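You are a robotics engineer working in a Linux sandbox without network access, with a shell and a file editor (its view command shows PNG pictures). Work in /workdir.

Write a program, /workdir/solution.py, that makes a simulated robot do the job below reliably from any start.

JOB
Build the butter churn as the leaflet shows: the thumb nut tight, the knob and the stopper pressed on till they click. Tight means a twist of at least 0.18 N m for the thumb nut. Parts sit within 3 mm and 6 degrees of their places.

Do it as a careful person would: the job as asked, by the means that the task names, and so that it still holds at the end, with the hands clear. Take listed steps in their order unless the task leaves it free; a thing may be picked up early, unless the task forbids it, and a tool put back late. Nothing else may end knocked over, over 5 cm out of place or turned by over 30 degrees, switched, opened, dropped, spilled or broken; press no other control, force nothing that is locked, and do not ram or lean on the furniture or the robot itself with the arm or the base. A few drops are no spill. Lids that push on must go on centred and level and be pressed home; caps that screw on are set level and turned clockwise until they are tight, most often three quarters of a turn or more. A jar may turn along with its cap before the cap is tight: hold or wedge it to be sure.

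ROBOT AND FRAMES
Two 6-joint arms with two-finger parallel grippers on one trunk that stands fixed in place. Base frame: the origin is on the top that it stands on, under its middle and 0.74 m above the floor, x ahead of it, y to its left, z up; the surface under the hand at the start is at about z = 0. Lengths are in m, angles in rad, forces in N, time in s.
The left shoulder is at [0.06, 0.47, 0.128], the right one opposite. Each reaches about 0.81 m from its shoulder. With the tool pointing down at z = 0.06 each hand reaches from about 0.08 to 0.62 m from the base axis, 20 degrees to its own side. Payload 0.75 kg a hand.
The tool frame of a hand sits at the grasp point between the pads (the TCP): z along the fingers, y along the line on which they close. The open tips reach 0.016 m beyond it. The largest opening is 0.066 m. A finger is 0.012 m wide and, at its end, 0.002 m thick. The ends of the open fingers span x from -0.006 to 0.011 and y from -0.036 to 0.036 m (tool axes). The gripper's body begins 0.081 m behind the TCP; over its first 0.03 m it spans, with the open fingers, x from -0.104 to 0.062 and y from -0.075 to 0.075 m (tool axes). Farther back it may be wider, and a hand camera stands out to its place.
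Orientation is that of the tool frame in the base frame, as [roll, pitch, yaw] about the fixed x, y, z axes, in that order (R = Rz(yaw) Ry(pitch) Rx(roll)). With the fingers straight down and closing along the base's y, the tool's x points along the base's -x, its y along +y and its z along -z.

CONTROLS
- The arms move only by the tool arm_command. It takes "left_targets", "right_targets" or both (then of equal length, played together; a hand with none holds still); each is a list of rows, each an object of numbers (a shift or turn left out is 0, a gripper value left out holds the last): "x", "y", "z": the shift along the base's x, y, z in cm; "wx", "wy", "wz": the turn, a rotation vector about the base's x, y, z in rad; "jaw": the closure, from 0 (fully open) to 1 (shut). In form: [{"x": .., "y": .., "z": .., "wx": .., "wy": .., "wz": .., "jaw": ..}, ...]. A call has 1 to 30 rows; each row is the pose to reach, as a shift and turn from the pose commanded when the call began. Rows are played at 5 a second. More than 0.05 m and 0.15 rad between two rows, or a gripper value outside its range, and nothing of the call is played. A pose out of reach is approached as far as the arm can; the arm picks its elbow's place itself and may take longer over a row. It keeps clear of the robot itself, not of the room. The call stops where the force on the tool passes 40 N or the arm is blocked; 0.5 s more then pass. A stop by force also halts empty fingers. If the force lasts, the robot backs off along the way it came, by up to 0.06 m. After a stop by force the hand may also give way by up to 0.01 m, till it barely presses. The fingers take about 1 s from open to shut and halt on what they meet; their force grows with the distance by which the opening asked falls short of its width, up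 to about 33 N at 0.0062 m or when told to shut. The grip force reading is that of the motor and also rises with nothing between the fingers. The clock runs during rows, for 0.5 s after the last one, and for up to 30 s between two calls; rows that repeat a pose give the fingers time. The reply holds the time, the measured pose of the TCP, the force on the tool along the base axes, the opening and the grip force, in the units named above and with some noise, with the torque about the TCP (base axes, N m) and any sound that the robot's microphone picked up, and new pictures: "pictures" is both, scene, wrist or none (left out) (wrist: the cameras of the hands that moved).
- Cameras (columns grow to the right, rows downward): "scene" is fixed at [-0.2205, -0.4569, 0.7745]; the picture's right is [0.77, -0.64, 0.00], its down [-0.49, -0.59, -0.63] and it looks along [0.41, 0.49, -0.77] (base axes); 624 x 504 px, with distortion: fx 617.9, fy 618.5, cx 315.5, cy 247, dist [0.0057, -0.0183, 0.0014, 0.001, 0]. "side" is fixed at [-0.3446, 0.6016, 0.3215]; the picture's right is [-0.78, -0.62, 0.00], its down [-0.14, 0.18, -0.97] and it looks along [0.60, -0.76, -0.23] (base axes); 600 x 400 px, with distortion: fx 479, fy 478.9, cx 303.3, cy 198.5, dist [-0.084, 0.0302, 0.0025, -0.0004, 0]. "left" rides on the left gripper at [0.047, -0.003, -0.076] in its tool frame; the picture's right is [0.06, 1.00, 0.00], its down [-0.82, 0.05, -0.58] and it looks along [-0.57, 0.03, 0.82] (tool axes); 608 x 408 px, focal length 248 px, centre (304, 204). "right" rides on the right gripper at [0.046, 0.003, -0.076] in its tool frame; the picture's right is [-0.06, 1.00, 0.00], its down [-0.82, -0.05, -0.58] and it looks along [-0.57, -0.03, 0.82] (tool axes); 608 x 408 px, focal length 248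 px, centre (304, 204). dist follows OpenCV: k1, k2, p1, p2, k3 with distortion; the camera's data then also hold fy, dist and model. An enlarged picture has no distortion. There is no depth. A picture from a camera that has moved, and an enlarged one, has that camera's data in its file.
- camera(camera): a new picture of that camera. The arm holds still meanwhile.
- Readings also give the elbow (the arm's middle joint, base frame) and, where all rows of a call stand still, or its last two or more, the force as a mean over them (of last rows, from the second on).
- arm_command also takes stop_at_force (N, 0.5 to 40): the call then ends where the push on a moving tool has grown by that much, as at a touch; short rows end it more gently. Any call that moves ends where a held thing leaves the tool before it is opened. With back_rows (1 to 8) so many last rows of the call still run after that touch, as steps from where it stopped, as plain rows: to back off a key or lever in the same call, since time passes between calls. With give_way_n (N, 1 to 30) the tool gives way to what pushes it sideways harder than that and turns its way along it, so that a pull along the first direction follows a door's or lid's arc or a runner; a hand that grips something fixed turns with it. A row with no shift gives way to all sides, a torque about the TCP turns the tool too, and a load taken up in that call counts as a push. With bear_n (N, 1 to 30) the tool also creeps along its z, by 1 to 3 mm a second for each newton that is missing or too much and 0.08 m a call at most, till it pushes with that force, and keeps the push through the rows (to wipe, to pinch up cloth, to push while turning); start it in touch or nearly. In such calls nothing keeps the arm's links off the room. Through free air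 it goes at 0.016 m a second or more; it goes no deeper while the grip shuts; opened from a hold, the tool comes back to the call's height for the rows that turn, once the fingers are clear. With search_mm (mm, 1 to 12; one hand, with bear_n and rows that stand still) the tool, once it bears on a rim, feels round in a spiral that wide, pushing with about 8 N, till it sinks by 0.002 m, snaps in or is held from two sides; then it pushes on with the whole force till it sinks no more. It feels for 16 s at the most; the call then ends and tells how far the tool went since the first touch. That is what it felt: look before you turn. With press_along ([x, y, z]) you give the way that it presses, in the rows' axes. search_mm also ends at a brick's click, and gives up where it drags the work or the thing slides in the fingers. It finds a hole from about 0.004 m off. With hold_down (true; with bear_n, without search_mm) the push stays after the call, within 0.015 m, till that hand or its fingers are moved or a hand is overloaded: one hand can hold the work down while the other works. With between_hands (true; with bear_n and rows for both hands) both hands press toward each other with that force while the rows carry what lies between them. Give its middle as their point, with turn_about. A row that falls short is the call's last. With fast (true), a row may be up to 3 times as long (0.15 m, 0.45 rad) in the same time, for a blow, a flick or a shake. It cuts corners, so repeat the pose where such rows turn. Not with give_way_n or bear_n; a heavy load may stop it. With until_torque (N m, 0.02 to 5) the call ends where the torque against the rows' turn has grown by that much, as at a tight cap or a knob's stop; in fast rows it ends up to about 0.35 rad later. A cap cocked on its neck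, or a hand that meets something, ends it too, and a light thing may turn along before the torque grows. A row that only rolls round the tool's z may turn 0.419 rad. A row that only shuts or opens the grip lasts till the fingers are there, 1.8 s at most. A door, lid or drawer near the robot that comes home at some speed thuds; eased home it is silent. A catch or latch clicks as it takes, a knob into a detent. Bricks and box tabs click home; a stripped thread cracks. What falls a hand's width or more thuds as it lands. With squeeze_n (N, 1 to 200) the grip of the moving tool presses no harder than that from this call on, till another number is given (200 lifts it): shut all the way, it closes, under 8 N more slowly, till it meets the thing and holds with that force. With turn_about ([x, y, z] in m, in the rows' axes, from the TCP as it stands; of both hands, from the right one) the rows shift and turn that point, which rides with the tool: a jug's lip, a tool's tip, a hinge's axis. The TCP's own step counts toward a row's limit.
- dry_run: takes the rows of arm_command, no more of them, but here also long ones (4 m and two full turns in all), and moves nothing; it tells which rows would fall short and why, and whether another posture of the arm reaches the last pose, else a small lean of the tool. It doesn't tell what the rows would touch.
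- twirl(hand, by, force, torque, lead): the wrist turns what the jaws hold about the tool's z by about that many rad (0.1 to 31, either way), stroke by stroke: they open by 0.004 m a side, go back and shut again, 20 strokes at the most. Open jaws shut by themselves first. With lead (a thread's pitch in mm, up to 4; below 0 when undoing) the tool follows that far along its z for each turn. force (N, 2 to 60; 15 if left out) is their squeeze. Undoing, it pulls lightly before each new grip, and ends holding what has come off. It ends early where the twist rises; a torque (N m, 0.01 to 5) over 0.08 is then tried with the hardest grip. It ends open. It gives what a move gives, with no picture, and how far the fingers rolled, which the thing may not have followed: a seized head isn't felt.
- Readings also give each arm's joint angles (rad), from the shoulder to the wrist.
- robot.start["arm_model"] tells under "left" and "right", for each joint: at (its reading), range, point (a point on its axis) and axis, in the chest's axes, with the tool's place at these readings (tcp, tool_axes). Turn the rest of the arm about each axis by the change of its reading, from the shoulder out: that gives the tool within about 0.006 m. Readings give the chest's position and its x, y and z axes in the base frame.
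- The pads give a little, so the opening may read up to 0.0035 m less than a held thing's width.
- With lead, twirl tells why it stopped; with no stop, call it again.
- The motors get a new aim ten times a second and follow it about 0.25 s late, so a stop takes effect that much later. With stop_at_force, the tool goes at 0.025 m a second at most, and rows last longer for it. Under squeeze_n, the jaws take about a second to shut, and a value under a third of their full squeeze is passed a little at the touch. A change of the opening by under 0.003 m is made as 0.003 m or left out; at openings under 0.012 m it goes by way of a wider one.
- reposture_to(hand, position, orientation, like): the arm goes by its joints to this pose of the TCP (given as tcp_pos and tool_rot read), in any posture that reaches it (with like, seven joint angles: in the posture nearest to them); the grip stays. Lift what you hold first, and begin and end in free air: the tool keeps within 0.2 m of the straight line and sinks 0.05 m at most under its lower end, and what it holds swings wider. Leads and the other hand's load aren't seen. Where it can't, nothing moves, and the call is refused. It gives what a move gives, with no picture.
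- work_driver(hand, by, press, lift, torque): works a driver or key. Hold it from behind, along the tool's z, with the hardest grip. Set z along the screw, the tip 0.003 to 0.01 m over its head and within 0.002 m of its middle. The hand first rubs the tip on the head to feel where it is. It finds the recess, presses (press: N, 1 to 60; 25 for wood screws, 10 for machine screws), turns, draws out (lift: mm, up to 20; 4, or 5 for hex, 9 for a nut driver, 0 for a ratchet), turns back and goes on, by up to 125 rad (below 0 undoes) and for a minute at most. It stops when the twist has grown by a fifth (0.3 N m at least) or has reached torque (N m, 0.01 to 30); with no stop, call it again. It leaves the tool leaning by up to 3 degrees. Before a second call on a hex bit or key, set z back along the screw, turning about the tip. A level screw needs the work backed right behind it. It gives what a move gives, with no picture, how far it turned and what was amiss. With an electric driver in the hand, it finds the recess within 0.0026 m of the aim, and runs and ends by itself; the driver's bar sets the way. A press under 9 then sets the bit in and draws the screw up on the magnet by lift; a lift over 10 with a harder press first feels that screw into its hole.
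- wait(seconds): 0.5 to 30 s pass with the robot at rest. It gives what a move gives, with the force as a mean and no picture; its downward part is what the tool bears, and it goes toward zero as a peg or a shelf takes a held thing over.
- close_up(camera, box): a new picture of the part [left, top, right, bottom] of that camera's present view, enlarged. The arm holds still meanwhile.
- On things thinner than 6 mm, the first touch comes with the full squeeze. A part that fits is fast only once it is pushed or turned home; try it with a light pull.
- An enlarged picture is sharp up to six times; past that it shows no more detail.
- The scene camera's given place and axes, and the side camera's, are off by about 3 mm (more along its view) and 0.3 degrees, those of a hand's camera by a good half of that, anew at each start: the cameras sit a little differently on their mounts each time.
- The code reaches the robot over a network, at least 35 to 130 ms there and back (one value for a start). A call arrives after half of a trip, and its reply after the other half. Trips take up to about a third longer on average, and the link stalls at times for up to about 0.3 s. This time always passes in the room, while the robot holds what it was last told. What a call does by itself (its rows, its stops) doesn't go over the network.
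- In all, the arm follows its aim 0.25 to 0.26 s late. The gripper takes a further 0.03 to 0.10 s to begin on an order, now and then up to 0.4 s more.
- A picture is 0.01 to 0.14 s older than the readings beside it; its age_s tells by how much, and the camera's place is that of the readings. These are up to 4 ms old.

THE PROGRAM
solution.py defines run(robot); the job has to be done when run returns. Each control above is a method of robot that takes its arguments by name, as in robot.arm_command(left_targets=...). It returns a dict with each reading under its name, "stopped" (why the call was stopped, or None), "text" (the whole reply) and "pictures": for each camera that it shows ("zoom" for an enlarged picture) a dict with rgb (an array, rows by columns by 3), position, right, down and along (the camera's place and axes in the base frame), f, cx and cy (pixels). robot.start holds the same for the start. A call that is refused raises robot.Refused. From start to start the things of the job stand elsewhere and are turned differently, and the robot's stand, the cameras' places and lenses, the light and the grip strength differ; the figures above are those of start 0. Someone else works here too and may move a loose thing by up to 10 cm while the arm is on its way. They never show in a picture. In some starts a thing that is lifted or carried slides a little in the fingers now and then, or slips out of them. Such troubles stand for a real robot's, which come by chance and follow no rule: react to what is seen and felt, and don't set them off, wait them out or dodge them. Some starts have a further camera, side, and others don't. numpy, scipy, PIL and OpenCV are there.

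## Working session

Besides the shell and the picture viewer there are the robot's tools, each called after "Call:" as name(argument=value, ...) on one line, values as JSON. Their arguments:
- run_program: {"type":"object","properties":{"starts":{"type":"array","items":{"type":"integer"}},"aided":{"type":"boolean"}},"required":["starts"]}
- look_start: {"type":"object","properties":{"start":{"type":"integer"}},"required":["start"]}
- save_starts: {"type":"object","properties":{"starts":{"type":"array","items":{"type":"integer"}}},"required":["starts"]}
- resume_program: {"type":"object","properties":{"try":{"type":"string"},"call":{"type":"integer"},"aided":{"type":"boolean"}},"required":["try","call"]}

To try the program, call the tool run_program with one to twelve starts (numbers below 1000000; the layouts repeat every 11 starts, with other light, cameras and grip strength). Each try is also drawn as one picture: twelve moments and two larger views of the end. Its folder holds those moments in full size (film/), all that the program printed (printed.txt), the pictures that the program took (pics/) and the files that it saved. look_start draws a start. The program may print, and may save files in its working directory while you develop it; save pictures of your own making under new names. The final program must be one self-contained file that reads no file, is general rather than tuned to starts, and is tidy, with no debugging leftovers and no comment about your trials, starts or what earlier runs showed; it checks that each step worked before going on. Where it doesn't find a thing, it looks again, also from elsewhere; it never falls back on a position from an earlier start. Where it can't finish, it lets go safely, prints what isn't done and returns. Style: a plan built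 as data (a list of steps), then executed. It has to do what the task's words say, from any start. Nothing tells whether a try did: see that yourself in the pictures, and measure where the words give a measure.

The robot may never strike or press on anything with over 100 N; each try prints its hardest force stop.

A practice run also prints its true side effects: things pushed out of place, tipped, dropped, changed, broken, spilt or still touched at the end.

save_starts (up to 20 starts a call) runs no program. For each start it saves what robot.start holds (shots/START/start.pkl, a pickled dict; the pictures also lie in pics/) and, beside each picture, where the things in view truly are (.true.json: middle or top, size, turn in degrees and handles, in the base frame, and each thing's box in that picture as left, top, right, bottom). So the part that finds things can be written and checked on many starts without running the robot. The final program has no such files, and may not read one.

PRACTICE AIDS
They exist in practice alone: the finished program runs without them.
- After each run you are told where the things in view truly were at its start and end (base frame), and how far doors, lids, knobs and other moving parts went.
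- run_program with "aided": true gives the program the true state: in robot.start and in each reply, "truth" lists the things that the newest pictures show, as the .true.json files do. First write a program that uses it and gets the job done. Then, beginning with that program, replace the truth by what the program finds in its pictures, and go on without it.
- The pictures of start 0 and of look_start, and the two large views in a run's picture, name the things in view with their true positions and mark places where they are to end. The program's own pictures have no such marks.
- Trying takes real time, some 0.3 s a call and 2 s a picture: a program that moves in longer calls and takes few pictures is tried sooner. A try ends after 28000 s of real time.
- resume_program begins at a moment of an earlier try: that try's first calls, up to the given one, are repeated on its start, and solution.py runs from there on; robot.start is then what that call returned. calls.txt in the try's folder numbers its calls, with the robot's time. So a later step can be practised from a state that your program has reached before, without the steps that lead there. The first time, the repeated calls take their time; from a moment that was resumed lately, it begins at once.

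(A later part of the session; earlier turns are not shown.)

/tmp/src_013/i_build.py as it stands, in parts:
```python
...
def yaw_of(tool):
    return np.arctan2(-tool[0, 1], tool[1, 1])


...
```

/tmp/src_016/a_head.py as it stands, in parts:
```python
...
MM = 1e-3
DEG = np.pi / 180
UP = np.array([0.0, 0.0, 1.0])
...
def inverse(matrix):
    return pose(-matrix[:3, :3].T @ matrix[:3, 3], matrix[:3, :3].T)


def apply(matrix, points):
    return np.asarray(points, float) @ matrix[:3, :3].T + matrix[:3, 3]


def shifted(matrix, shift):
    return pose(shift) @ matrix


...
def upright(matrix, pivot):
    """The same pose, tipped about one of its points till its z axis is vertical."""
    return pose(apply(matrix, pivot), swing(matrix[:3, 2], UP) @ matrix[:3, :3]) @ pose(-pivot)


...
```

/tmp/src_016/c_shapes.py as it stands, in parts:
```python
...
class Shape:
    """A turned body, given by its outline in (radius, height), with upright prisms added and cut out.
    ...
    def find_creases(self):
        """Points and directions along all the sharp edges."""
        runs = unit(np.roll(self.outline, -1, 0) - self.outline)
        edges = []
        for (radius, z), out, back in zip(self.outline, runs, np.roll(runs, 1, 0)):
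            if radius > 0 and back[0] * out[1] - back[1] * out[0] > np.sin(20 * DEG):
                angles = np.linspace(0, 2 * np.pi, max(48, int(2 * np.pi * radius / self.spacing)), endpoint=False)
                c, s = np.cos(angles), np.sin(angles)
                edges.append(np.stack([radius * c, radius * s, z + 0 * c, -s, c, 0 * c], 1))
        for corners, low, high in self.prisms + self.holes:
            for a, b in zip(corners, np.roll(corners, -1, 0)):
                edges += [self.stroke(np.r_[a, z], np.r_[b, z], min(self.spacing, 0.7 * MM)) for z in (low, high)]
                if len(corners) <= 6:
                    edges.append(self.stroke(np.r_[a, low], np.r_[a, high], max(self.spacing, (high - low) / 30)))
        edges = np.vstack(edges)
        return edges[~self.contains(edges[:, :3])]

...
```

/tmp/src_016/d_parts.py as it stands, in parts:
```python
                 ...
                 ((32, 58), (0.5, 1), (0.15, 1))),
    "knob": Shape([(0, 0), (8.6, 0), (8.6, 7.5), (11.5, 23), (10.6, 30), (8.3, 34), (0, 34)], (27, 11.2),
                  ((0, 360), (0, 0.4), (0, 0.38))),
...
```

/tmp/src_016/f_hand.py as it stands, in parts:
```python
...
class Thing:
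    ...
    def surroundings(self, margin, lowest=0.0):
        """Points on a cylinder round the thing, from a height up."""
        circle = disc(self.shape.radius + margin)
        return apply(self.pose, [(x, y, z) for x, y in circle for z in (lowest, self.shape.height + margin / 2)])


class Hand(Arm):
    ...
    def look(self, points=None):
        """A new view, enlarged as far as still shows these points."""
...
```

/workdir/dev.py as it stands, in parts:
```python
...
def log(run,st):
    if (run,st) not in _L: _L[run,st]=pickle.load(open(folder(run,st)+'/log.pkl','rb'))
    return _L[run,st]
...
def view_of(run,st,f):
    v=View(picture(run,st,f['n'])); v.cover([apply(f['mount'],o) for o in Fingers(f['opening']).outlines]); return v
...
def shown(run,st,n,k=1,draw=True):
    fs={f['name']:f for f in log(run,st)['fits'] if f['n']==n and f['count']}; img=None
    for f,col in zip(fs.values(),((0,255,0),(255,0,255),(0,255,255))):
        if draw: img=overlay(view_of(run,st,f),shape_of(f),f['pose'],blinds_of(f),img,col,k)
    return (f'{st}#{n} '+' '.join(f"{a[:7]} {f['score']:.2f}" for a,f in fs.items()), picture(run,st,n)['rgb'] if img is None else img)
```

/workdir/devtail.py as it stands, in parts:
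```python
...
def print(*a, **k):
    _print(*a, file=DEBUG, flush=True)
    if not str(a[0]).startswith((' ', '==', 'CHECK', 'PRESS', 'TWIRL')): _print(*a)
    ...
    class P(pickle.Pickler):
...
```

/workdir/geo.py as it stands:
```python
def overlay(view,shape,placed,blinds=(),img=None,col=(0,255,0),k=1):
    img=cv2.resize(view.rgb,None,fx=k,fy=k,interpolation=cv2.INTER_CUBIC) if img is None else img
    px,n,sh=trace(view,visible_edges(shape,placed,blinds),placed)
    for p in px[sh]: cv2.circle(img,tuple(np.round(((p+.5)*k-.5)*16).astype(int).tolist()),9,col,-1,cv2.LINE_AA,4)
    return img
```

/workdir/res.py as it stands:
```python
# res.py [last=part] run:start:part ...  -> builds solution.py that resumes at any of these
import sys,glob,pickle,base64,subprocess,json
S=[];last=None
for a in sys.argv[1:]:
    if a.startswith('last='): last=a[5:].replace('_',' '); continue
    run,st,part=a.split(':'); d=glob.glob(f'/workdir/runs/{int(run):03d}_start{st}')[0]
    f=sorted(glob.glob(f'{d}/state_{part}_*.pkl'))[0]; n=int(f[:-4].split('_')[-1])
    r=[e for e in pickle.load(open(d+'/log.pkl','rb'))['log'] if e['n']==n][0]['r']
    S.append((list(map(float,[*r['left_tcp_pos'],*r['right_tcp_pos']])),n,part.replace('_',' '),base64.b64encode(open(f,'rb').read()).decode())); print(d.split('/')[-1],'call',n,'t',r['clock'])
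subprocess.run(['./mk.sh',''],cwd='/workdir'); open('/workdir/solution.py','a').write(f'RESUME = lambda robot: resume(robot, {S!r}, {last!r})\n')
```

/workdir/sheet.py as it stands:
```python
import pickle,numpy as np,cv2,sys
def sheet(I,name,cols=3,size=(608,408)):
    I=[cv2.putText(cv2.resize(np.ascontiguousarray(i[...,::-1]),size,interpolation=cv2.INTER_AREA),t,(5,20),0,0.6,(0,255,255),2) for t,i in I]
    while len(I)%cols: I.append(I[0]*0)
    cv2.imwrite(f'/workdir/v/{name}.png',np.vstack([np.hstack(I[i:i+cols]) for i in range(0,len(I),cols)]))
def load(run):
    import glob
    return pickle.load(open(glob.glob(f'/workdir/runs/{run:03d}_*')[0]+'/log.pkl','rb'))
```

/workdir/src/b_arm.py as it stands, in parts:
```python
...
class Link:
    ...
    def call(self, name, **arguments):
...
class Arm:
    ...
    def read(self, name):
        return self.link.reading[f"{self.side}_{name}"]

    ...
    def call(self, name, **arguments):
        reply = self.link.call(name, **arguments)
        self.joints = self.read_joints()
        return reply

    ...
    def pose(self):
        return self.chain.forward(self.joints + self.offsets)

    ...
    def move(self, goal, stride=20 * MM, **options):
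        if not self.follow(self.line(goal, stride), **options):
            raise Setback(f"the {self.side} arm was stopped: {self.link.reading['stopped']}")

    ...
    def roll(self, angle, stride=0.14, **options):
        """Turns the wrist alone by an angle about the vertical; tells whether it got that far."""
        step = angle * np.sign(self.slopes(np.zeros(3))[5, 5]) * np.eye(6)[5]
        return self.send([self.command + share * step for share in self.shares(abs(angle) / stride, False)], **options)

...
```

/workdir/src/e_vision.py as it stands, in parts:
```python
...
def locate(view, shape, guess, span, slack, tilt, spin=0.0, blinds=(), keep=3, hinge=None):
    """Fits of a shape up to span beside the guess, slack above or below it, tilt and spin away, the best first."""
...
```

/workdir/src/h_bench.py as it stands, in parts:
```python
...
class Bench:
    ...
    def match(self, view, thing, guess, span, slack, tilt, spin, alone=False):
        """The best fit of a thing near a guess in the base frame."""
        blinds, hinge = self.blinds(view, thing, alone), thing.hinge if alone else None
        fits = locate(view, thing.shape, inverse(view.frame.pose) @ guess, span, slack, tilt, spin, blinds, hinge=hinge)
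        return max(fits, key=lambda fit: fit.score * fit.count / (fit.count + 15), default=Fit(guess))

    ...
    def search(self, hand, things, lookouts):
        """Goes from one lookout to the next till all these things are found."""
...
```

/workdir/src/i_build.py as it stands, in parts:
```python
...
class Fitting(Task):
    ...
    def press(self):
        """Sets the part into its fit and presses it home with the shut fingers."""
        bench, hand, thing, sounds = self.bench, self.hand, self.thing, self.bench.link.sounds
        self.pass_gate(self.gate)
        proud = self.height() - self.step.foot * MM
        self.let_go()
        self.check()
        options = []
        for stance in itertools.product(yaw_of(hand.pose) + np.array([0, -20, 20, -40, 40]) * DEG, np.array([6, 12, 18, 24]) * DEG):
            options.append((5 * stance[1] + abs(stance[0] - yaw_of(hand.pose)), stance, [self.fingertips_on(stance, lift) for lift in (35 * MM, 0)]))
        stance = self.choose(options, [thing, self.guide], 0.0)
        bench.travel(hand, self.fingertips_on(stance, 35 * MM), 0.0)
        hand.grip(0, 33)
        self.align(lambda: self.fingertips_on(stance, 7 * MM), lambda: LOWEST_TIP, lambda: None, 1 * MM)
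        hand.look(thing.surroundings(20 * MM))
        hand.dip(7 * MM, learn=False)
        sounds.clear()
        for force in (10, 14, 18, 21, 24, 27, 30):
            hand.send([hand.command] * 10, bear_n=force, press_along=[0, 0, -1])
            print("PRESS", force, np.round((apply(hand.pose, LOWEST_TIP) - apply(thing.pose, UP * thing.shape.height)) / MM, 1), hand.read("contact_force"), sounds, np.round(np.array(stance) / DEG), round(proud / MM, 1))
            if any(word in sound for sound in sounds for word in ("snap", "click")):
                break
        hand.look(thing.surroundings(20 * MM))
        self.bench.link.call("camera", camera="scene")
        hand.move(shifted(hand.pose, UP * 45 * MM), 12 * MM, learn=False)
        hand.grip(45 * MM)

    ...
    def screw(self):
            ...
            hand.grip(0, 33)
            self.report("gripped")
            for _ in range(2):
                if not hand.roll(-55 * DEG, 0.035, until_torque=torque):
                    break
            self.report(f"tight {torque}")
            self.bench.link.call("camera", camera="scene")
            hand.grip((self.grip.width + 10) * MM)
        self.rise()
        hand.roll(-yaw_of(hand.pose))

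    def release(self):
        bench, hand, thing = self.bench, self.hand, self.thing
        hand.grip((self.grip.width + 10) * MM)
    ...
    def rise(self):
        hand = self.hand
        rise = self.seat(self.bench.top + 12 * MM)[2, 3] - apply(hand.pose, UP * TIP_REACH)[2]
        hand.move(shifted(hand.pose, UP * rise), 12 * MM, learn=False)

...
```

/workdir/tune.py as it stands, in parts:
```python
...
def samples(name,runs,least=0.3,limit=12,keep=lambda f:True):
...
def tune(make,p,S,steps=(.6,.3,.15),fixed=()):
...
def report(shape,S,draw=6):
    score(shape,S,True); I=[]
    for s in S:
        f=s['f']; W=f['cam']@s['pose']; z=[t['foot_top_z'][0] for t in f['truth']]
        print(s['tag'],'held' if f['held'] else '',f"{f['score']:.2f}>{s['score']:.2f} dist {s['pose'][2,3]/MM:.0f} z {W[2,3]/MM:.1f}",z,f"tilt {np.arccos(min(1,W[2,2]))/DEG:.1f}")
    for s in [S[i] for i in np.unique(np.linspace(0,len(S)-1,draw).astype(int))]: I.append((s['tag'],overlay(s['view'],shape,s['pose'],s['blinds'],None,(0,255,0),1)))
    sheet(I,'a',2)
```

View /workdir/v/a.png

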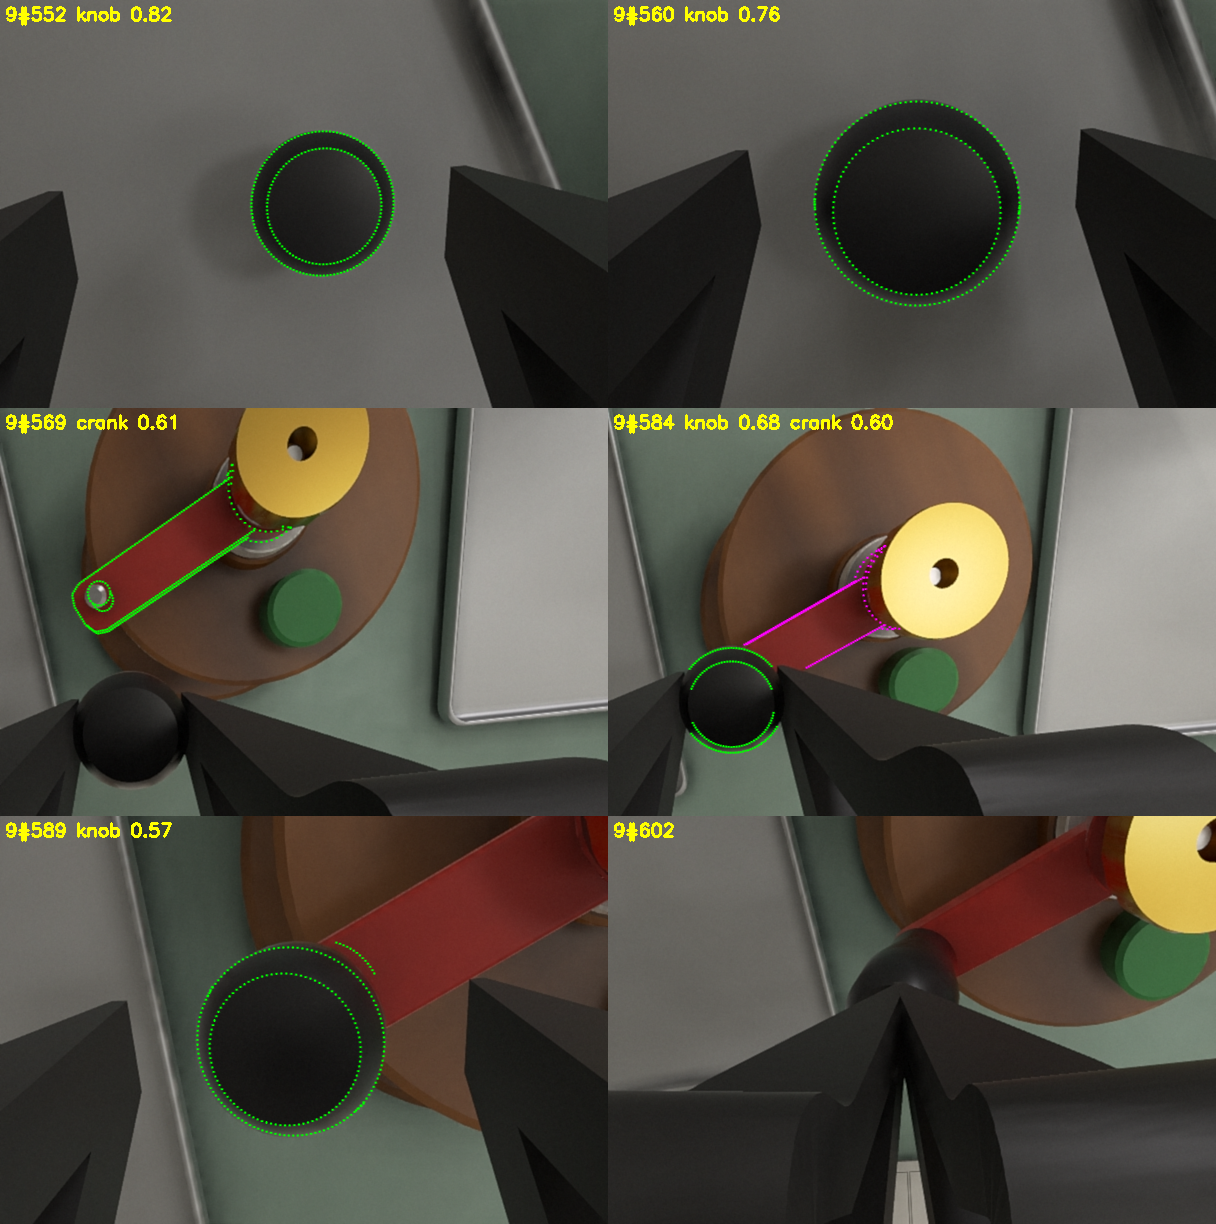

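```bash
cd /workdir && cat tune.py tc.py; python3 - <<'E'
exec(open('dev.py').read())
for e in log(17,9)['log']:
    if e['n'] in(552,563,606): print([t for t in e['r']['truth'] if 'knob' in t['name']], e['r'].get('right_grip_width'))
    if e['n'] in(561,562): print(e['r'].get('right_grip_width'))
E
```

```text
exec(open('/workdir/dev.py').read())
def samples(name,runs,least=0.3,limit=12,keep=lambda f:True):
    out=[]
    for run in runs:
        for d in sorted(glob.glob(f'/workdir/runs/{run:03d}_start*')):
            st=int(d.split('start')[1]); seen={}
            for f in log(run,st)['fits']:
                if f['name'].split()[-1]==name and f['score']>least and f['count']>60 and keep(f): seen[f['n']]=(run,st,f)
            out+=seen.values()
    out=[out[i] for i in np.unique(np.linspace(0,len(out)-1,limit).astype(int))]
    return [dict(view=view_of(r,s,f),pose=f['pose'],blinds=blinds_of(f),f=f,tag=f'{r}/{s}#{f["n"]}') for r,s,f in out]
DOUBT=[3*MM,3*MM,8*MM,.05,.05,.05]
def score(shape,S,update=False,reach=3):
    fits=[refine(s['view'],shape,s['pose'],DOUBT,reach,s['blinds']) for s in S]
    if update:
        for s,f in zip(S,fits): s['pose']=f.pose; s['score']=f.score
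    return np.mean([f.score for f in fits])
def tune(make,p,S,steps=(.6,.3,.15),fixed=()):
    for _ in range(2): best=score(make(**p),S,True,8)
    best=score(make(**p),S); print('start',round(best,3))
    for h in steps:
        for k in p:
            if k in fixed: continue
            for sg in(1,-1):
                moved=False
                while True:
                    q=dict(p); q[k]=round(p[k]+sg*h,2); v=score(make(**q),S)
                    if v>best+.001: best,p,moved=v,q,True; score(make(**p),S,True)
                    else: break
                if moved: break
        print(h,round(best,3),p,flush=True)
    return p
def report(shape,S,draw=6):
    score(shape,S,True); I=[]
    for s in S:
        f=s['f']; W=f['cam']@s['pose']; z=[t['foot_top_z'][0] for t in f['truth']]
        print(s['tag'],'held' if f['held'] else '',f"{f['score']:.2f}>{s['score']:.2f} dist {s['pose'][2,3]/MM:.0f} z {W[2,3]/MM:.1f}",z,f"tilt {np.arccos(min(1,W[2,2]))/DEG:.1f}")
    for s in [S[i] for i in np.unique(np.linspace(0,len(S)-1,draw).astype(int))]: I.append((s['tag'],overlay(s['view'],shape,s['pose'],s['blinds'],None,(0,255,0),1)))
    sheet(I,'a',2)
exec(open('/workdir/tune.py').read())
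def make(R,w,c,L,x,r,lo,hi,hx,top):
    return Shape([(0,0),(R,0),(R,11.4),(R-.6,12),(0,12)],(12,11,4.5),None,
      [([(7,-w),(L-c,-w),(L-.3*c,-w+.3*c),(L,-w+c),(L,w-c),(L-.3*c,w-.3*c),(L-c,w),(7,w)],lo,hi),(disc(r,x),hi,top)],[(hexagon(hx)[::-1,::-1],0,12)],360*DEG)
S=samples('crank',[13,10],.43,8,lambda f:abs(wrap(heading(f['cam']@f['pose'])+1.57))<.5)
for s in S:
    W=upright(s['f']['cam']@s['pose'],UP*.012); C=s['f']['cam'][:3,3]; P=apply(W,UP*.012); P2=C+(P-C)*(.016-C[2])/(P[2]-C[2]); s['pose']=inverse(s['f']['cam'])@shifted(W,P2-P)
DOUBT=[3*MM,3*MM,.05*MM,.002,.002,.05]
p=tune(make,dict(R=11.5,w=7.3,c=5,L=63,x=55,r=3,lo=2,hi=10,hx=8.2,top=23.5),S,fixed=('top',)); report(make(**p),S,4)
[{'name': 'black knob', 'centre': [0.145, -0.192, 0.021], 'size': [0.023, 0.023, 0.034], 'yaw': -88.0, 'tilt': 0, 'foot_top_z': [0.004, 0.038]}] None
0.0212
0.0212
[{'name': 'black knob', 'centre': [0.147, -0.191, 0.062], 'size': [0.023, 0.023, 0.034], 'yaw': -89.0, 'tilt': 0, 'foot_top_z': [0.045, 0.079]}] None
[{'name': 'black knob', 'centre': [0.222, -0.105, 0.166], 'size': [0.023, 0.023, 0.034], 'yaw': -79.0, 'tilt': 10, 'foot_top_z': [0.146, 0.185]}] None
```

```bash
cd /workdir && cat > tk.py <<'E'
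exec(open('/workdir/tune.py').read())
def make(r0,r1,z1,R,zR,r3,z3,r4):
    return Shape([(0,0),(r0,0),(r1,z1),(R,zR),(r3,z3),(r4,34),(0,34)],(25,R))
S=samples('knob',[16,17,13],.5,14,lambda f:not f['held'] and f['truth'] and f['truth'][0]['centre'][2]<.03)
# oblique close-ups are rare: add the wide views
for s in S:
    W=upright(s['f']['cam']@s['pose'],UP*.027); C=s['f']['cam'][:3,3]; P=apply(W,UP*.027); P2=C+(P-C)*(.030-C[2])/(P[2]-C[2]); s['pose']=inverse(s['f']['cam'])@shifted(W,P2-P)
DOUBT=[3*MM,3*MM,.05*MM,.002,.002,.05]
p=tune(make,dict(r0=9,r1=9,z1=7.5,R=12.3,zR=23,r3=11.3,z3=30,r4=8.8),S,(.8,.4,.15)); DOUBT=[3*MM,3*MM,8*MM,.02,.02,.05]; report(make(**p),S,4)
import glob
f=sorted(glob.glob('/workdir/runs/007_start*/pics/*.png')); print(len(f),f[-6:])
E
python3 tk.py; ls runs/017_start9/pics | tail -5
```

```text
start 0.388
0.8 0.521 {'r0': 9, 'r1': 10.6, 'z1': 8.3, 'R': 11.5, 'zR': 21.4, 'r3': 11.3, 'z3': 30.8, 'r4': 8.8}
0.4 0.523 {'r0': 9, 'r1': 10.6, 'z1': 8.3, 'R': 11.5, 'zR': 22.2, 'r3': 11.3, 'z3': 30.8, 'r4': 8.8}
0.15 0.685 {'r0': 9.15, 'r1': 10.6, 'z1': 8.3, 'R': 11.5, 'zR': 22.2, 'r3': 11.3, 'z3': 30.65, 'r4': 8.95}
16/0#22  0.78>0.76 dist 285 z 4.9 [0.004] tilt 0.5
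16/1#27  0.74>0.77 dist 293 z 4.4 [0.004] tilt 0.5
16/3#21  0.77>0.77 dist 294 z 6.5 [0.004] tilt 0.3
16/5#20  0.75>0.72 dist 290 z 2.9 [0.004] tilt 0.2
16/7#26  0.75>0.76 dist 301 z 4.6 [0.004] tilt 0.2
16/9#24  0.73>0.73 dist 298 z 3.3 [0.004] tilt 1.2
17/9#552  0.82>0.77 dist 188 z 4.2 [0.004] tilt 0.6
17/9#556  0.86>0.82 dist 150 z 3.6 [0.004] tilt 0.6
17/9#558  0.77>0.69 dist 125 z 3.1 [0.004] tilt 0.9
17/9#560  0.76>0.69 dist 123 z 3.0 [0.004] tilt 0.6
13/0#24  0.78>0.77 dist 285 z 3.6 [0.004] tilt 0.2
13/3#23  0.77>0.78 dist 294 z 3.8 [0.004] tilt 0.3
13/7#28  0.75>0.75 dist 302 z 1.5 [0.004] tilt 0.9
13/9#24  0.74>0.71 dist 297 z 1.4 [0.004] tilt 1.6
64 ['/workdir/runs/007_start1/pics/259_left.png', '/workdir/runs/007_start1/pics/262_left.png', '/workdir/runs/007_start1/pics/267_left.png', '/workdir/runs/007_start1/pics/268_zoom.png', '/workdir/runs/007_start1/pics/270_right.png', '/workdir/runs/007_start1/pics/271_zoom.png']
655_zoom.png
656_scene.json
656_scene.png
659_zoom.json
659_zoom.png
```

```bash
cd /workdir && python3 - <<'E'
exec(open('dev.py').read())
import glob
from sheet import load
fs=sorted(glob.glob('runs/007_start1/pics/*.png'))
print([f.split('/')[-1] for f in fs[-16:]])
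I=[(f.split('/')[-1],cv2.imread(f)[...,::-1].copy()) for f in fs[-8:]]
sheet([(t,cv2.resize(i,None,fx=.66,fy=.66)) for t,i in I],'a',3)
E
```

```text
['221_left.png', '222_zoom.png', '224_right.png', '225_zoom.png', '236_left.png', '240_left.png', '244_left.png', '245_zoom.png', '247_right.png', '248_zoom.png', '259_left.png', '262_left.png', '267_left.png', '268_zoom.png', '270_right.png', '271_zoom.png']
```

View /workdir/v/a.png

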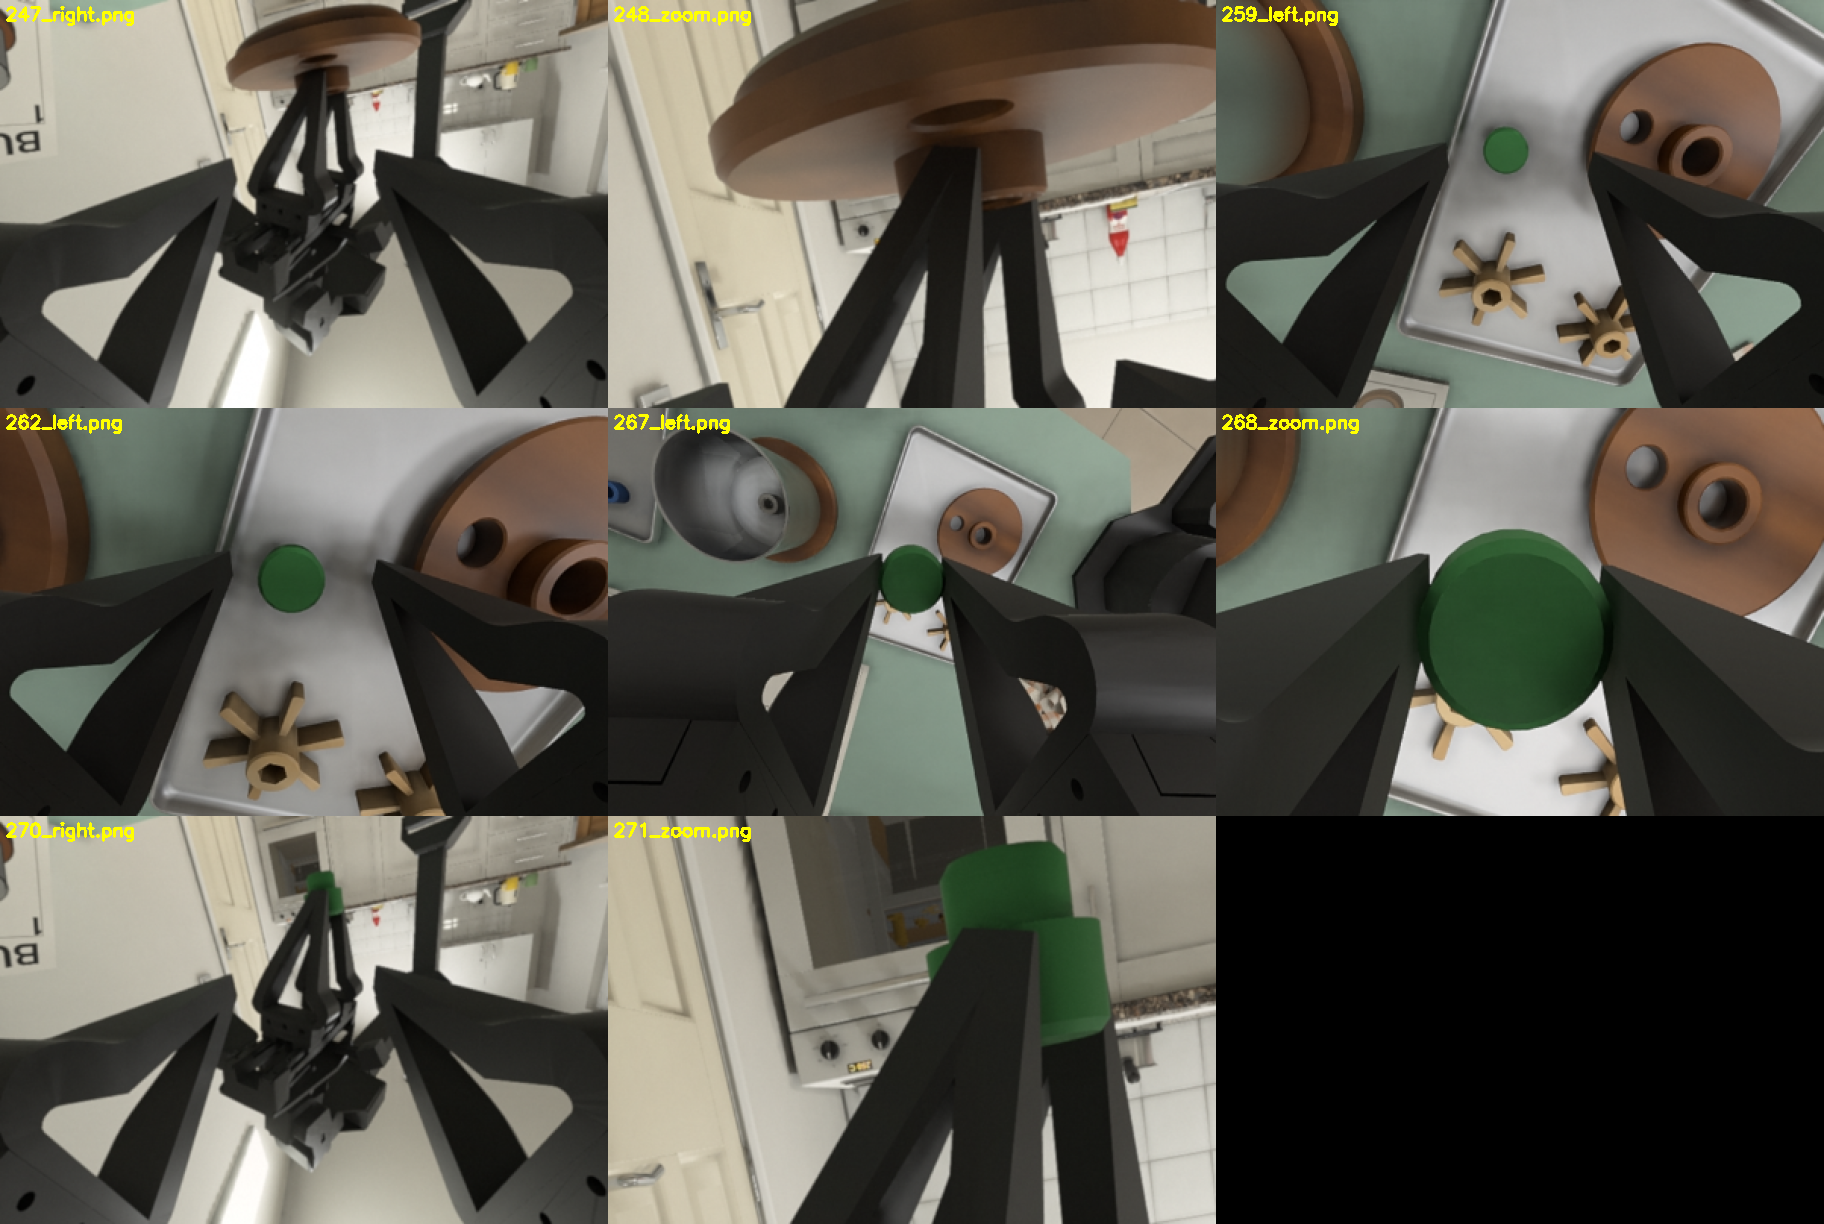

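```bash
cd /workdir && python3 - <<'E'
def sub(f,a,b):
    s=open(f).read(); assert s.count(a)==1,(f,a,s.count(a)); open(f,'w').write(s.replace(a,b))
sub('src/d_parts.py','[(0, 0), (8.6, 0), (8.6, 7.5), (11.5, 23), (10.6, 30), (8.3, 34), (0, 34)], (27, 11.2)','[(0, 0), (9, 0), (9.2, 7.5), (11.6, 22), (11.3, 30.6), (8.9, 34), (0, 34)], (28, 11.4)')
sub('src/i_build.py','''        self.rise()
        hand.roll(-yaw_of(hand.pose))
''','''        self.rise()
        hand.roll(-yaw_of(hand.pose))
        knob = self.bench.things["knob"]
        self.bench.match(hand.look(knob.surroundings(10 * MM)), knob, knob.pose, 8 * MM, 8 * MM, 1 * DEG, 0)
''')
sub('src/i_build.py','''        self.bench.link.call("camera", camera="scene")
        hand.move(shifted(hand.pose, UP * 45 * MM), 12 * MM, learn=False)''','''        self.bench.link.call("close_up", camera="scene", box=[180, 130, 440, 340])
        hand.move(shifted(hand.pose, UP * 45 * MM), 12 * MM, learn=False)''')
sub('src/i_build.py','''            self.bench.link.call("camera", camera="scene")
''','')
E
python3 res.py last=knob 17:9:nut
```

```text
1758 solution.py
017_start9 call 469 t 575.4
```

Call:
resume_program(try="017_start9", call=469, aided=true)

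```text
start 9: the program ran to its end; ended at 1104 s after 317 calls; force stops 0; side effects: none; picture: runs/018_start9/film.png
truly, at the start (base frame, m): churn pot middle [0.198, -0.051, 0.058], turned -91.0 degrees; churn shaft middle [0.263, -0.306, 0.081], turned -88.0 degrees; wooden dasher middle [0.256, 0.233, 0.016], turned -92.0 degrees; blue spacer middle [0.26, -0.196, 0.011], turned -88.0 degrees; wooden dasher middle [0.24, 0.137, 0.016], turned -92.0 degrees; churn lid middle [0.118, 0.215, 0.018], turned -92.0 degrees; white bush middle [0.206, -0.252, 0.014], turned -88.0 degrees; red crank middle [0.079, -0.252, 0.016], turned -88.0 degrees; steel washer middle [0.141, -0.316, 0.016], turned -88.0 degrees; green stopper middle [0.149, 0.117, 0.016], turned -92.0 degrees; thumb nut middle [0.141, -0.249, 0.012], turned -88.0 degrees; black knob middle [0.145, -0.192, 0.021], turned -88.0 degrees; napkin middle [0.315, 0.443, 0.02], its own corners [[0.324, 0.457, 0.001], [0.218, 0.387, 0.003], [0.215, 0.483, 0.008], [0.319, 0.418, 0.054]], 19% lying open; shaft tray middle [0.171, -0.253, 0.011], turned -88.0 degrees; churn leaflet middle [0.484, -0.052, 0.133], turned -95.0 degrees; spice box middle [0.306, 0.397, -0.165], turned -90.0 degrees
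truly, at the end (base frame, m): churn pot middle [0.19, -0.056, 0.058], turned -92.0 degrees; churn shaft middle [0.191, -0.058, 0.097], turned -78.0 degrees; churn lid middle [0.191, -0.058, 0.122], turned 20.0 degrees; white bush middle [0.191, -0.058, 0.134], turned -149.0 degrees; red crank middle [0.204, -0.082, 0.156], turned -61.0 degrees; green stopper middle [0.224, -0.046, 0.126], turned -41.0 degrees; thumb nut middle [0.192, -0.059, 0.167], turned 152.0 degrees; black knob middle [0.219, -0.108, 0.17], turned -76.0 degrees; shaft tray middle [0.171, -0.253, 0.011], turned -88.0 degrees; dasher tray middle [0.172, 0.188, 0.007], turned -92.0 degrees; napkin middle [0.315, 0.443, 0.02], its own corners [[0.324, 0.457, 0.001], [0.218, 0.387, 0.003], [0.215, 0.483, 0.008], [0.319, 0.418, 0.054]], 19% lying open; churn leaflet middle [0.484, -0.052, 0.133], turned -95.0 degrees; spice box middle [0.306, 0.397, -0.165], turned -90.0 degrees
```

```bash
cd /workdir; grep -E "==|GATE|RUB|CHECK|PRESS|TWIRL|SOUND|STOP|lower to|stance|seen|Error|Setback" runs/018_start9/debug.txt | cut -c1-260
```

```text
== nut #469 t 575.4 offsets [ 0.  -0.2  0.2  3.8 -3.6 -0.6]
   GATE nut/shaft passed by 6.9 in 11 calls
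TWIRL run yaw -90 tq 0.03 h 166.6 grip 0.0294 9.9 L [0.2034, 0.0053, 0.1499] [('nut', [0.197, -0.054, 0.177], 64.0, 1), ('crank', [0.187, -0.03, 0.159], 113.0, 5), ('lid', [0.199, -0.053, 0.123], 19.0, 1)]
TWIRL run yaw -89 tq -0.03 h 166.8 grip 0.0288 10.1 L [0.2036, 0.0046, 0.1489] [('nut', [0.199, -0.055, 0.177], -107.0, 1), ('crank', [0.197, -0.029, 0.161], 94.0, 0), ('lid', [0.199, -0.053, 0.123], 20.0, 1)]
TWIRL run yaw -90 tq -0.1 h 166.4 grip 0.0288 9.9 L [0.2037, 0.0044, 0.1485] [('nut', [0.197, -0.055, 0.173], 77.0, 1), ('crank', [0.196, -0.028, 0.158], 92.0, 1), ('lid', [0.198, -0.053, 0.122], 19.0, 0)]
TWIRL run yaw -90 tq -0.03 h 166.0 grip 0.0288 9.6 L [0.2039, 0.0044, 0.1479] [('nut', [0.196, -0.056, 0.173], -100.0, 2), ('crank', [0.196, -0.03, 0.159], 91.0, 2), ('lid', [0.197, -0.053, 0.123], 20.0, 1)]
TWIRL run yaw -90 tq -0.07 h 165.4 grip 0.0296 9.5 L [0.2039, 0.0044, 0.1476] [('nut', [0.197, -0.055, 0.171], 85.0, 1), ('crank', [0.196, -0.029, 0.158], 92.0, 1), ('lid', [0.197, -0.053, 0.122], 20.0, 0)]
TWIRL run yaw -90 tq -0.04 h 165.0 grip 0.0296 9.4 L [0.2039, 0.0045, 0.1478] [('nut', [0.195, -0.055, 0.175], -92.0, 1), ('crank', [0.195, -0.029, 0.162], 91.0, 1), ('lid', [0.197, -0.053, 0.124], 21.0, 1)]
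TWIRL run yaw -90 tq -0.09 h 164.4 grip 0.0294 9.7 L [0.2039, 0.0045, 0.1478] [('nut', [0.197, -0.056, 0.172], 94.0, 1), ('crank', [0.196, -0.029, 0.159], 92.0, 1), ('lid', [0.198, -0.053, 0.122], 21.0, 0)]
TWIRL run yaw -90 tq -0.07 h 164.0 grip 0.0288 9.8 L [0.2039, 0.0045, 0.1477] [('nut', [0.197, -0.055, 0.172], -77.0, 1), ('crank', [0.196, -0.029, 0.159], 92.0, 1), ('lid', [0.198, -0.053, 0.122], 21.0, 0)]
TWIRL run yaw -90 tq -0.08 h 163.6 grip 0.0288 10.2 L [0.2039, 0.0045, 0.1477] [('nut', [0.199, -0.055, 0.171], 106.0, 1), ('crank', [0.197, -0.029, 0.159], 94.0, 1), ('lid', [0.198, -0.053, 0.122], 21.0, 0)]
TWIRL run yaw -90 tq -0.06 h 163.1 grip 0.0288 9.7 L [0.2039, 0.0045, 0.1477] [('nut', [0.196, -0.054, 0.171], -72.0, 1), ('crank', [0.196, -0.028, 0.16], 91.0, 1), ('lid', [0.198, -0.053, 0.122], 21.0, 0)]
TWIRL run yaw -90 tq -0.04 h 162.9 grip 0.0288 8.7 L [0.204, 0.0045, 0.1476] [('nut', [0.196, -0.055, 0.17], 110.0, 2), ('crank', [0.196, -0.029, 0.159], 91.0, 1), ('lid', [0.197, -0.053, 0.122], 21.0, 0)]
TWIRL run yaw -90 tq -0.02 h 162.4 grip 0.0292 9.7 L [0.204, 0.0045, 0.1476] [('nut', [0.196, -0.055, 0.17], -69.0, 1), ('crank', [0.196, -0.029, 0.159], 91.0, 1), ('lid', [0.197, -0.053, 0.122], 21.0, 0)]
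TWIRL run yaw -89 tq -0.1 h 161.7 grip 0.0294 9.9 L [0.2046, 0.0046, 0.1475] [('nut', [0.195, -0.054, 0.169], 115.0, 1), ('crank', [0.195, -0.028, 0.159], 90.0, 1), ('lid', [0.197, -0.053, 0.122], 21.0, 0)]
   #659 STOPPED stopped in row 11 (right hand): the torque grew by the amount asked; the commanded pose is now the measured one
TWIRL run yaw 13 tq 0.0 h 161.3 grip 0.0288 9.8 L [0.206, 0.005, 0.1473] [('nut', [0.194, -0.052, 0.167], 59.0, 2), ('crank', [0.195, -0.027, 0.157], 89.0, 2), ('lid', [0.196, -0.052, 0.122], 21.0, 0)]
TWIRL gripped yaw 30 tq 0.01 h 160.9 grip 0.029 33.2 L [0.2063, 0.0051, 0.1474] [('nut', [0.196, -0.052, 0.167], 60.0, 1), ('crank', [0.197, -0.026, 0.157], 89.0, 1), ('lid', [0.196, -0.052, 0.122], 21.0, 0)]
TWIRL tight 0.2 yaw -78 tq -0.37 h 160.9 grip 0.0282 33.3 L [0.212, 0.0053, 0.1487] [('nut', [0.191, -0.051, 0.168], -33.0, 1), ('crank', [0.197, -0.026, 0.158], 78.0, 1), ('lid', [0.193, -0.052, 0.122], 21.0, 0)]
TWIRL gripped yaw 30 tq 0.01 h 160.6 grip 0.0288 33.3 L [0.2079, 0.0049, 0.1478] [('nut', [0.192, -0.053, 0.167], -28.0, 1), ('crank', [0.195, -0.028, 0.157], 83.0, 1), ('lid', [0.193, -0.052, 0.122], 21.0, 0)]
   #685 STOPPED stopped in row 13 (right hand): the torque grew by the amount asked; the commanded pose is now the measured one
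TWIRL tight 0.3 yaw 9 tq 0.06 h 160.6 grip 0.0282 32.8 L [0.211, 0.0057, 0.1483] [('nut', [0.187, -0.052, 0.167], -37.0, 2), ('crank', [0.194, -0.027, 0.157], 75.0, 2), ('lid', [0.19, -0.051, 0.122], 21.0, 0)]
TWIRL gripped yaw 30 tq 0.03 h 160.7 grip 0.029 33.0 L [0.2112, 0.0058, 0.1484] [('nut', [0.189, -0.051, 0.167], -35.0, 1), ('crank', [0.195, -0.026, 0.157], 77.0, 1), ('lid', [0.19, -0.051, 0.122], 21.0, 0)]
   #695 STOPPED stopped in row 16 (right hand): the torque grew by the amount asked; the commanded pose is now the measured one
TWIRL tight 0.3 yaw 2 tq -0.02 h 160.7 grip 0.0284 32.7 L [0.2156, 0.0063, 0.1491] [('nut', [0.187, -0.051, 0.167], -44.0, 2), ('crank', [0.197, -0.027, 0.157], 70.0, 2), ('lid', [0.189, -0.051, 0.122], 22.0, 0)]
TWIRL gripped yaw 30 tq -0.03 h 160.5 grip 0.0284 33.2 L [0.2159, 0.0064, 0.1491] [('nut', [0.19, -0.05, 0.167], -41.0, 1), ('crank', [0.198, -0.026, 0.156], 72.0, 1), ('lid', [0.19, -0.051, 0.122], 22.0, 0)]
TWIRL tight 0.45 yaw -79 tq -0.04 h 160.5 grip 0.024 32.5 L [0.2174, 0.0063, 0.1494] [('nut', [0.189, -0.061, 0.167], -109.0, 2), ('crank', [0.209, -0.045, 0.157], 39.0, 2), ('lid', [0.189, -0.059, 0.123], 20.0, 1)]
TWIRL gripped yaw 30 tq 0.04 h 160.5 grip 0.0288 33.5 L [0.2159, 0.0062, 0.1494] [('nut', [0.192, -0.054, 0.167], -99.0, 1), ('crank', [0.209, -0.035, 0.156], 49.0, 1), ('lid', [0.191, -0.055, 0.122], 18.0, 0)]
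TWIRL tight 0.6 yaw -80 tq -0.04 h 160.5 grip 0.0288 33.2 L [0.2158, 0.0063, 0.1493] [('nut', [0.191, -0.057, 0.168], 151.0, 0), ('crank', [0.203, -0.079, 0.158], -62.0, 0), ('lid', [0.192, -0.056, 0.122], 19.0, 0)]
CHECK nut [-0.9 -0.7  0.9]
   stance [-60.   0.   0.] place yaw -0
== knob #732 t 1044.0 offsets [ 0.  -0.2  0.1  3.7 -3.6 -0.5]
   GATE knob/crank passed by 7.6 in 5 calls
CHECK knob [ 0.4  1.5 -0.6]
PRESS 10 [-0.2  0.5 -1.6] [4.4, 4.9, 18.3] [] [-3.  6.] 5.9
   #779 SOUND snap
PRESS 14 [ 0.4 -0.2 -2.3] [3.9, 3.3, 19.6] ['snap'] [-3.  6.] 5.9
CHECK knob [ 0.9  0.1 -3. ]
   stance [-20.  18.   0.] place yaw -4
```

```bash
cd /workdir
python3 - <<'E'
exec(open('dev.py').read())
import re
for e in log(18,9)['log']:
    r=e['r']
    if 520<e['n']<575 and e['name']=='arm_command' and 'right_targets' in e['kw']: print(e['n'],len(e['kw']['right_targets']),'jaw' if 'jaw' in e['kw']['right_targets'][0] else '',np.round(np.array(r['right_tcp_pos'])*1e3,1),round(r['right_tool_rot'][2],1),r['right_contact_force'][2],end=' | ')
print()
for d in sorted(glob.glob('runs/01[3678]_start*')):
    for l in open(d+'/debug.txt'):
        m=re.search(r'held ([a-z ]+) s(\d) [\d.]+/\d+ d \[(.*?)\]',l)
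        if m and np.linalg.norm([float(x) for x in m[3].split()])>1.6: print(d[5:],l.strip()[:100])
fs=[f for f in log(18,9)['fits'] if f['name']=='knob']
print([(f['n'],round(f['score'],2)) for f in fs])
sheet([shown(18,9,fs[0]['n']),shown(18,9,fs[-1]['n'])],'a',2)
E
```

```text
523 23  [209.5 -59.8 174.6] -1.6 2.8 | 525 1  [211.3 -61.8 181.6] -1.6 2.6 | 527 2 jaw [211.1 -61.4 181.6] -1.6 -0.6 | 528 23  [209.6 -63.7 186.4] 1.6 -7.0 | 530 2 jaw [209.7 -63.4 187.8] 1.6 -5.0 | 531 23  [209.3 -62.  182.5] -1.6 -1.9 | 533 10  [210.5 -61.8 183.7] -1.6 2.7 | 534 10  [211.8 -62.3 183.5] -1.6 0.5 | 536 1  [212.4 -64.2 180.2] -1.6 3.4 | 537 10  [212.2 -63.1 178.8] -1.6 -3.4 | 538 10  [210.8 -63.2 178. ] -1.6 0.4 | 539 10  [211.9 -62.5 178.3] -1.6 0.3 | 541 1  [211.7 -62.9 181.1] -1.6 -1.5 | 543 2 jaw [211.8 -63.  182.3] -1.6 0.1 | 544 23  [211.1 -64.8 187.7] 1.6 -6.9 | 546 2 jaw [211.3 -63.8 189. ] 1.6 -3.6 | 547 23  [212.2 -62.7 183.6] -1.6 -3.6 | 549 1  [211.9 -62.3 178.3] -1.6 -3.4 | 550 2  [211.9 -62.6 181.1] -1.6 -2.2 | 551 10  [210.8 -62.8 181.9] -1.6 -2.3 | 553 2 jaw [210.9 -62.6 182. ] -1.6 -0.1 | 554 23  [208.8 -63.1 183.5] 1.6 -0.6 | 556 2 jaw [209.8 -62.7 185. ] 1.6 -1.6 | 557 23  [210.  -61.2 180. ] -1.6 -1.5 | 559 10  [209.9 -63.2 180.1] -1.6 1.7 | 561 2 jaw [210.1 -63.3 180.1] -1.6 1.8 | 562 23  [208.2 -63.8 181.8] 1.6 -0.4 | 564 2 jaw [209.7 -64.1 181.7] 1.6 -3.0 | 565 23  [209.1 -62.3 177.4] -1.6 -2.7 | 567 2  [209.6 -63.5 182.2] -1.6 1.1 | 568 10  [209.3 -62.9 181.3] -1.6 -3.8 | 570 10  [208.5 -62.2 182.1] -1.6 -0.5 | 571 10  [209.4 -62.  182.2] -1.6 3.4 | 573 10  [209.3 -62.3 182.1] -1.6 -0.8 | 
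013_start0 #64 held shaft s6 0.61/556 d [ 0.6  0.3 -3.1] err [-3  1  0] tilt 0/0.3 yaw -1
013_start3 #313 held upper dasher s6 0.54/648 d [-0.5 -0.2 -4.2] err [-10  -6  -1] tilt 0/0.2 yaw -1
016_start3 #383 held crank s6 0.74/415 d [-0.2  3.8 -2.1] err [-5  0 -3] tilt 9/7.8 yaw 0
[(729, 0.1), (740, 0.69), (740, 0.73), (742, 0.85), (746, 0.75), (749, 0.83), (749, 0.86), (761, 0.68), (761, 0.68), (764, 0.67), (766, 0.67), (769, 0.78), (784, 0.54)]
```

View /workdir/v/a.png

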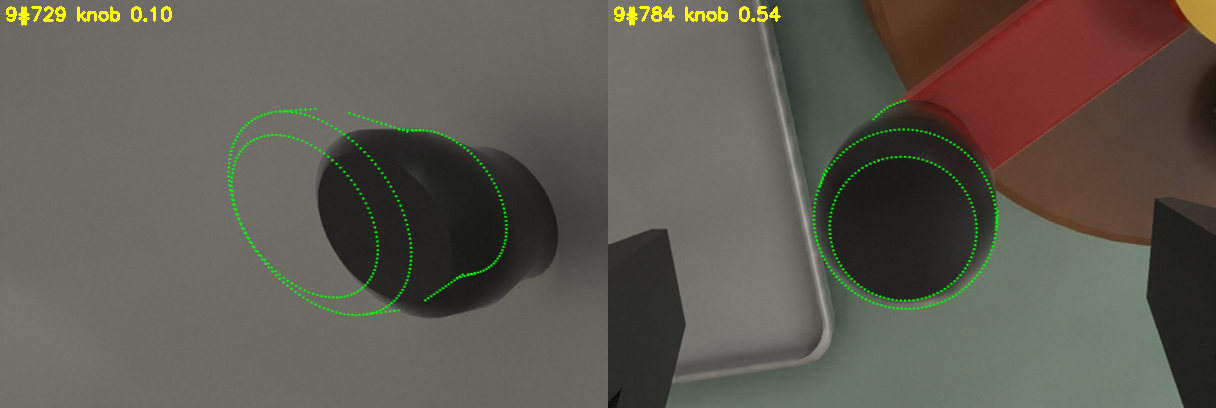

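```bash
cd /workdir && sed -i 's/> np.sin(20 \* DEG):/> np.sin(10 * DEG):/' src/c_shapes.py && cat > tk.py <<'E'
exec(open('/workdir/tune.py').read())
def make(r0,r1,z1,R,zR,z2,r4):
    return Shape([(0,0),(r0,0),(r1,z1),(R,zR),(R,z2),(r4,34),(0,34)],(27,R))
S=samples('knob',[16,17,18],.5,7,lambda f:not f['held'] and f['truth'] and f['truth'][0]['centre'][2]<.03)
for s in S:
    W=upright(s['f']['cam']@s['pose'],UP*.027); C=s['f']['cam'][:3,3]; P=apply(W,UP*.027); P2=C+(P-C)*(.030-C[2])/(P[2]-C[2]); s['pose']=inverse(s['f']['cam'])@shifted(W,P2-P)
p=dict(r0=8.6,r1=8.6,z1=7.5,R=11.5,zR=20,z2=28,r4=8.9)
f=[f for f in log(18,9)['fits'] if f['n']==729][0]; v=view_of(18,9,f)
g=inverse(f['cam'])@pose([.149,-.187,.003]); fit=locate(v,make(**p),g,8*MM,4*MM,1*DEG)[0]; print(fit.score,(f['cam']@fit.pose)[:3,3])
S+=[dict(view=v,pose=fit.pose,blinds=[],f=f,tag='obl') for _ in range(3)]
DOUBT=[3*MM,3*MM,.3*MM,.005,.005,.05]
p=tune(make,p,S,(1.5,.6,.2)); DOUBT=[3*MM,3*MM,8*MM,.02,.02,.05]; report(make(**p),S[5:8],2)
E
python3 tk.py
```

```text
0.4251469296218478 [ 0.151 -0.188  0.004]
start 0.603
1.5 0.628 {'r0': 8.6, 'r1': 8.6, 'z1': 4.5, 'R': 11.5, 'zR': 20, 'z2': 29.5, 'r4': 8.9}
0.6 0.654 {'r0': 8.6, 'r1': 9.8, 'z1': 6.3, 'R': 11.5, 'zR': 20.6, 'z2': 28.9, 'r4': 8.9}
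0.2 0.678 {'r0': 8.8, 'r1': 10.4, 'z1': 6.5, 'R': 11.5, 'zR': 20.8, 'z2': 28.5, 'r4': 8.9}
18/9#740  0.73>0.75 dist 182 z 4.0 [0.004] tilt 0.8
18/9#746  0.75>0.78 dist 118 z 3.1 [0.004] tilt 0.9
obl  0.10>0.52 dist 228 z 3.5 [0.004] tilt 1.0
```

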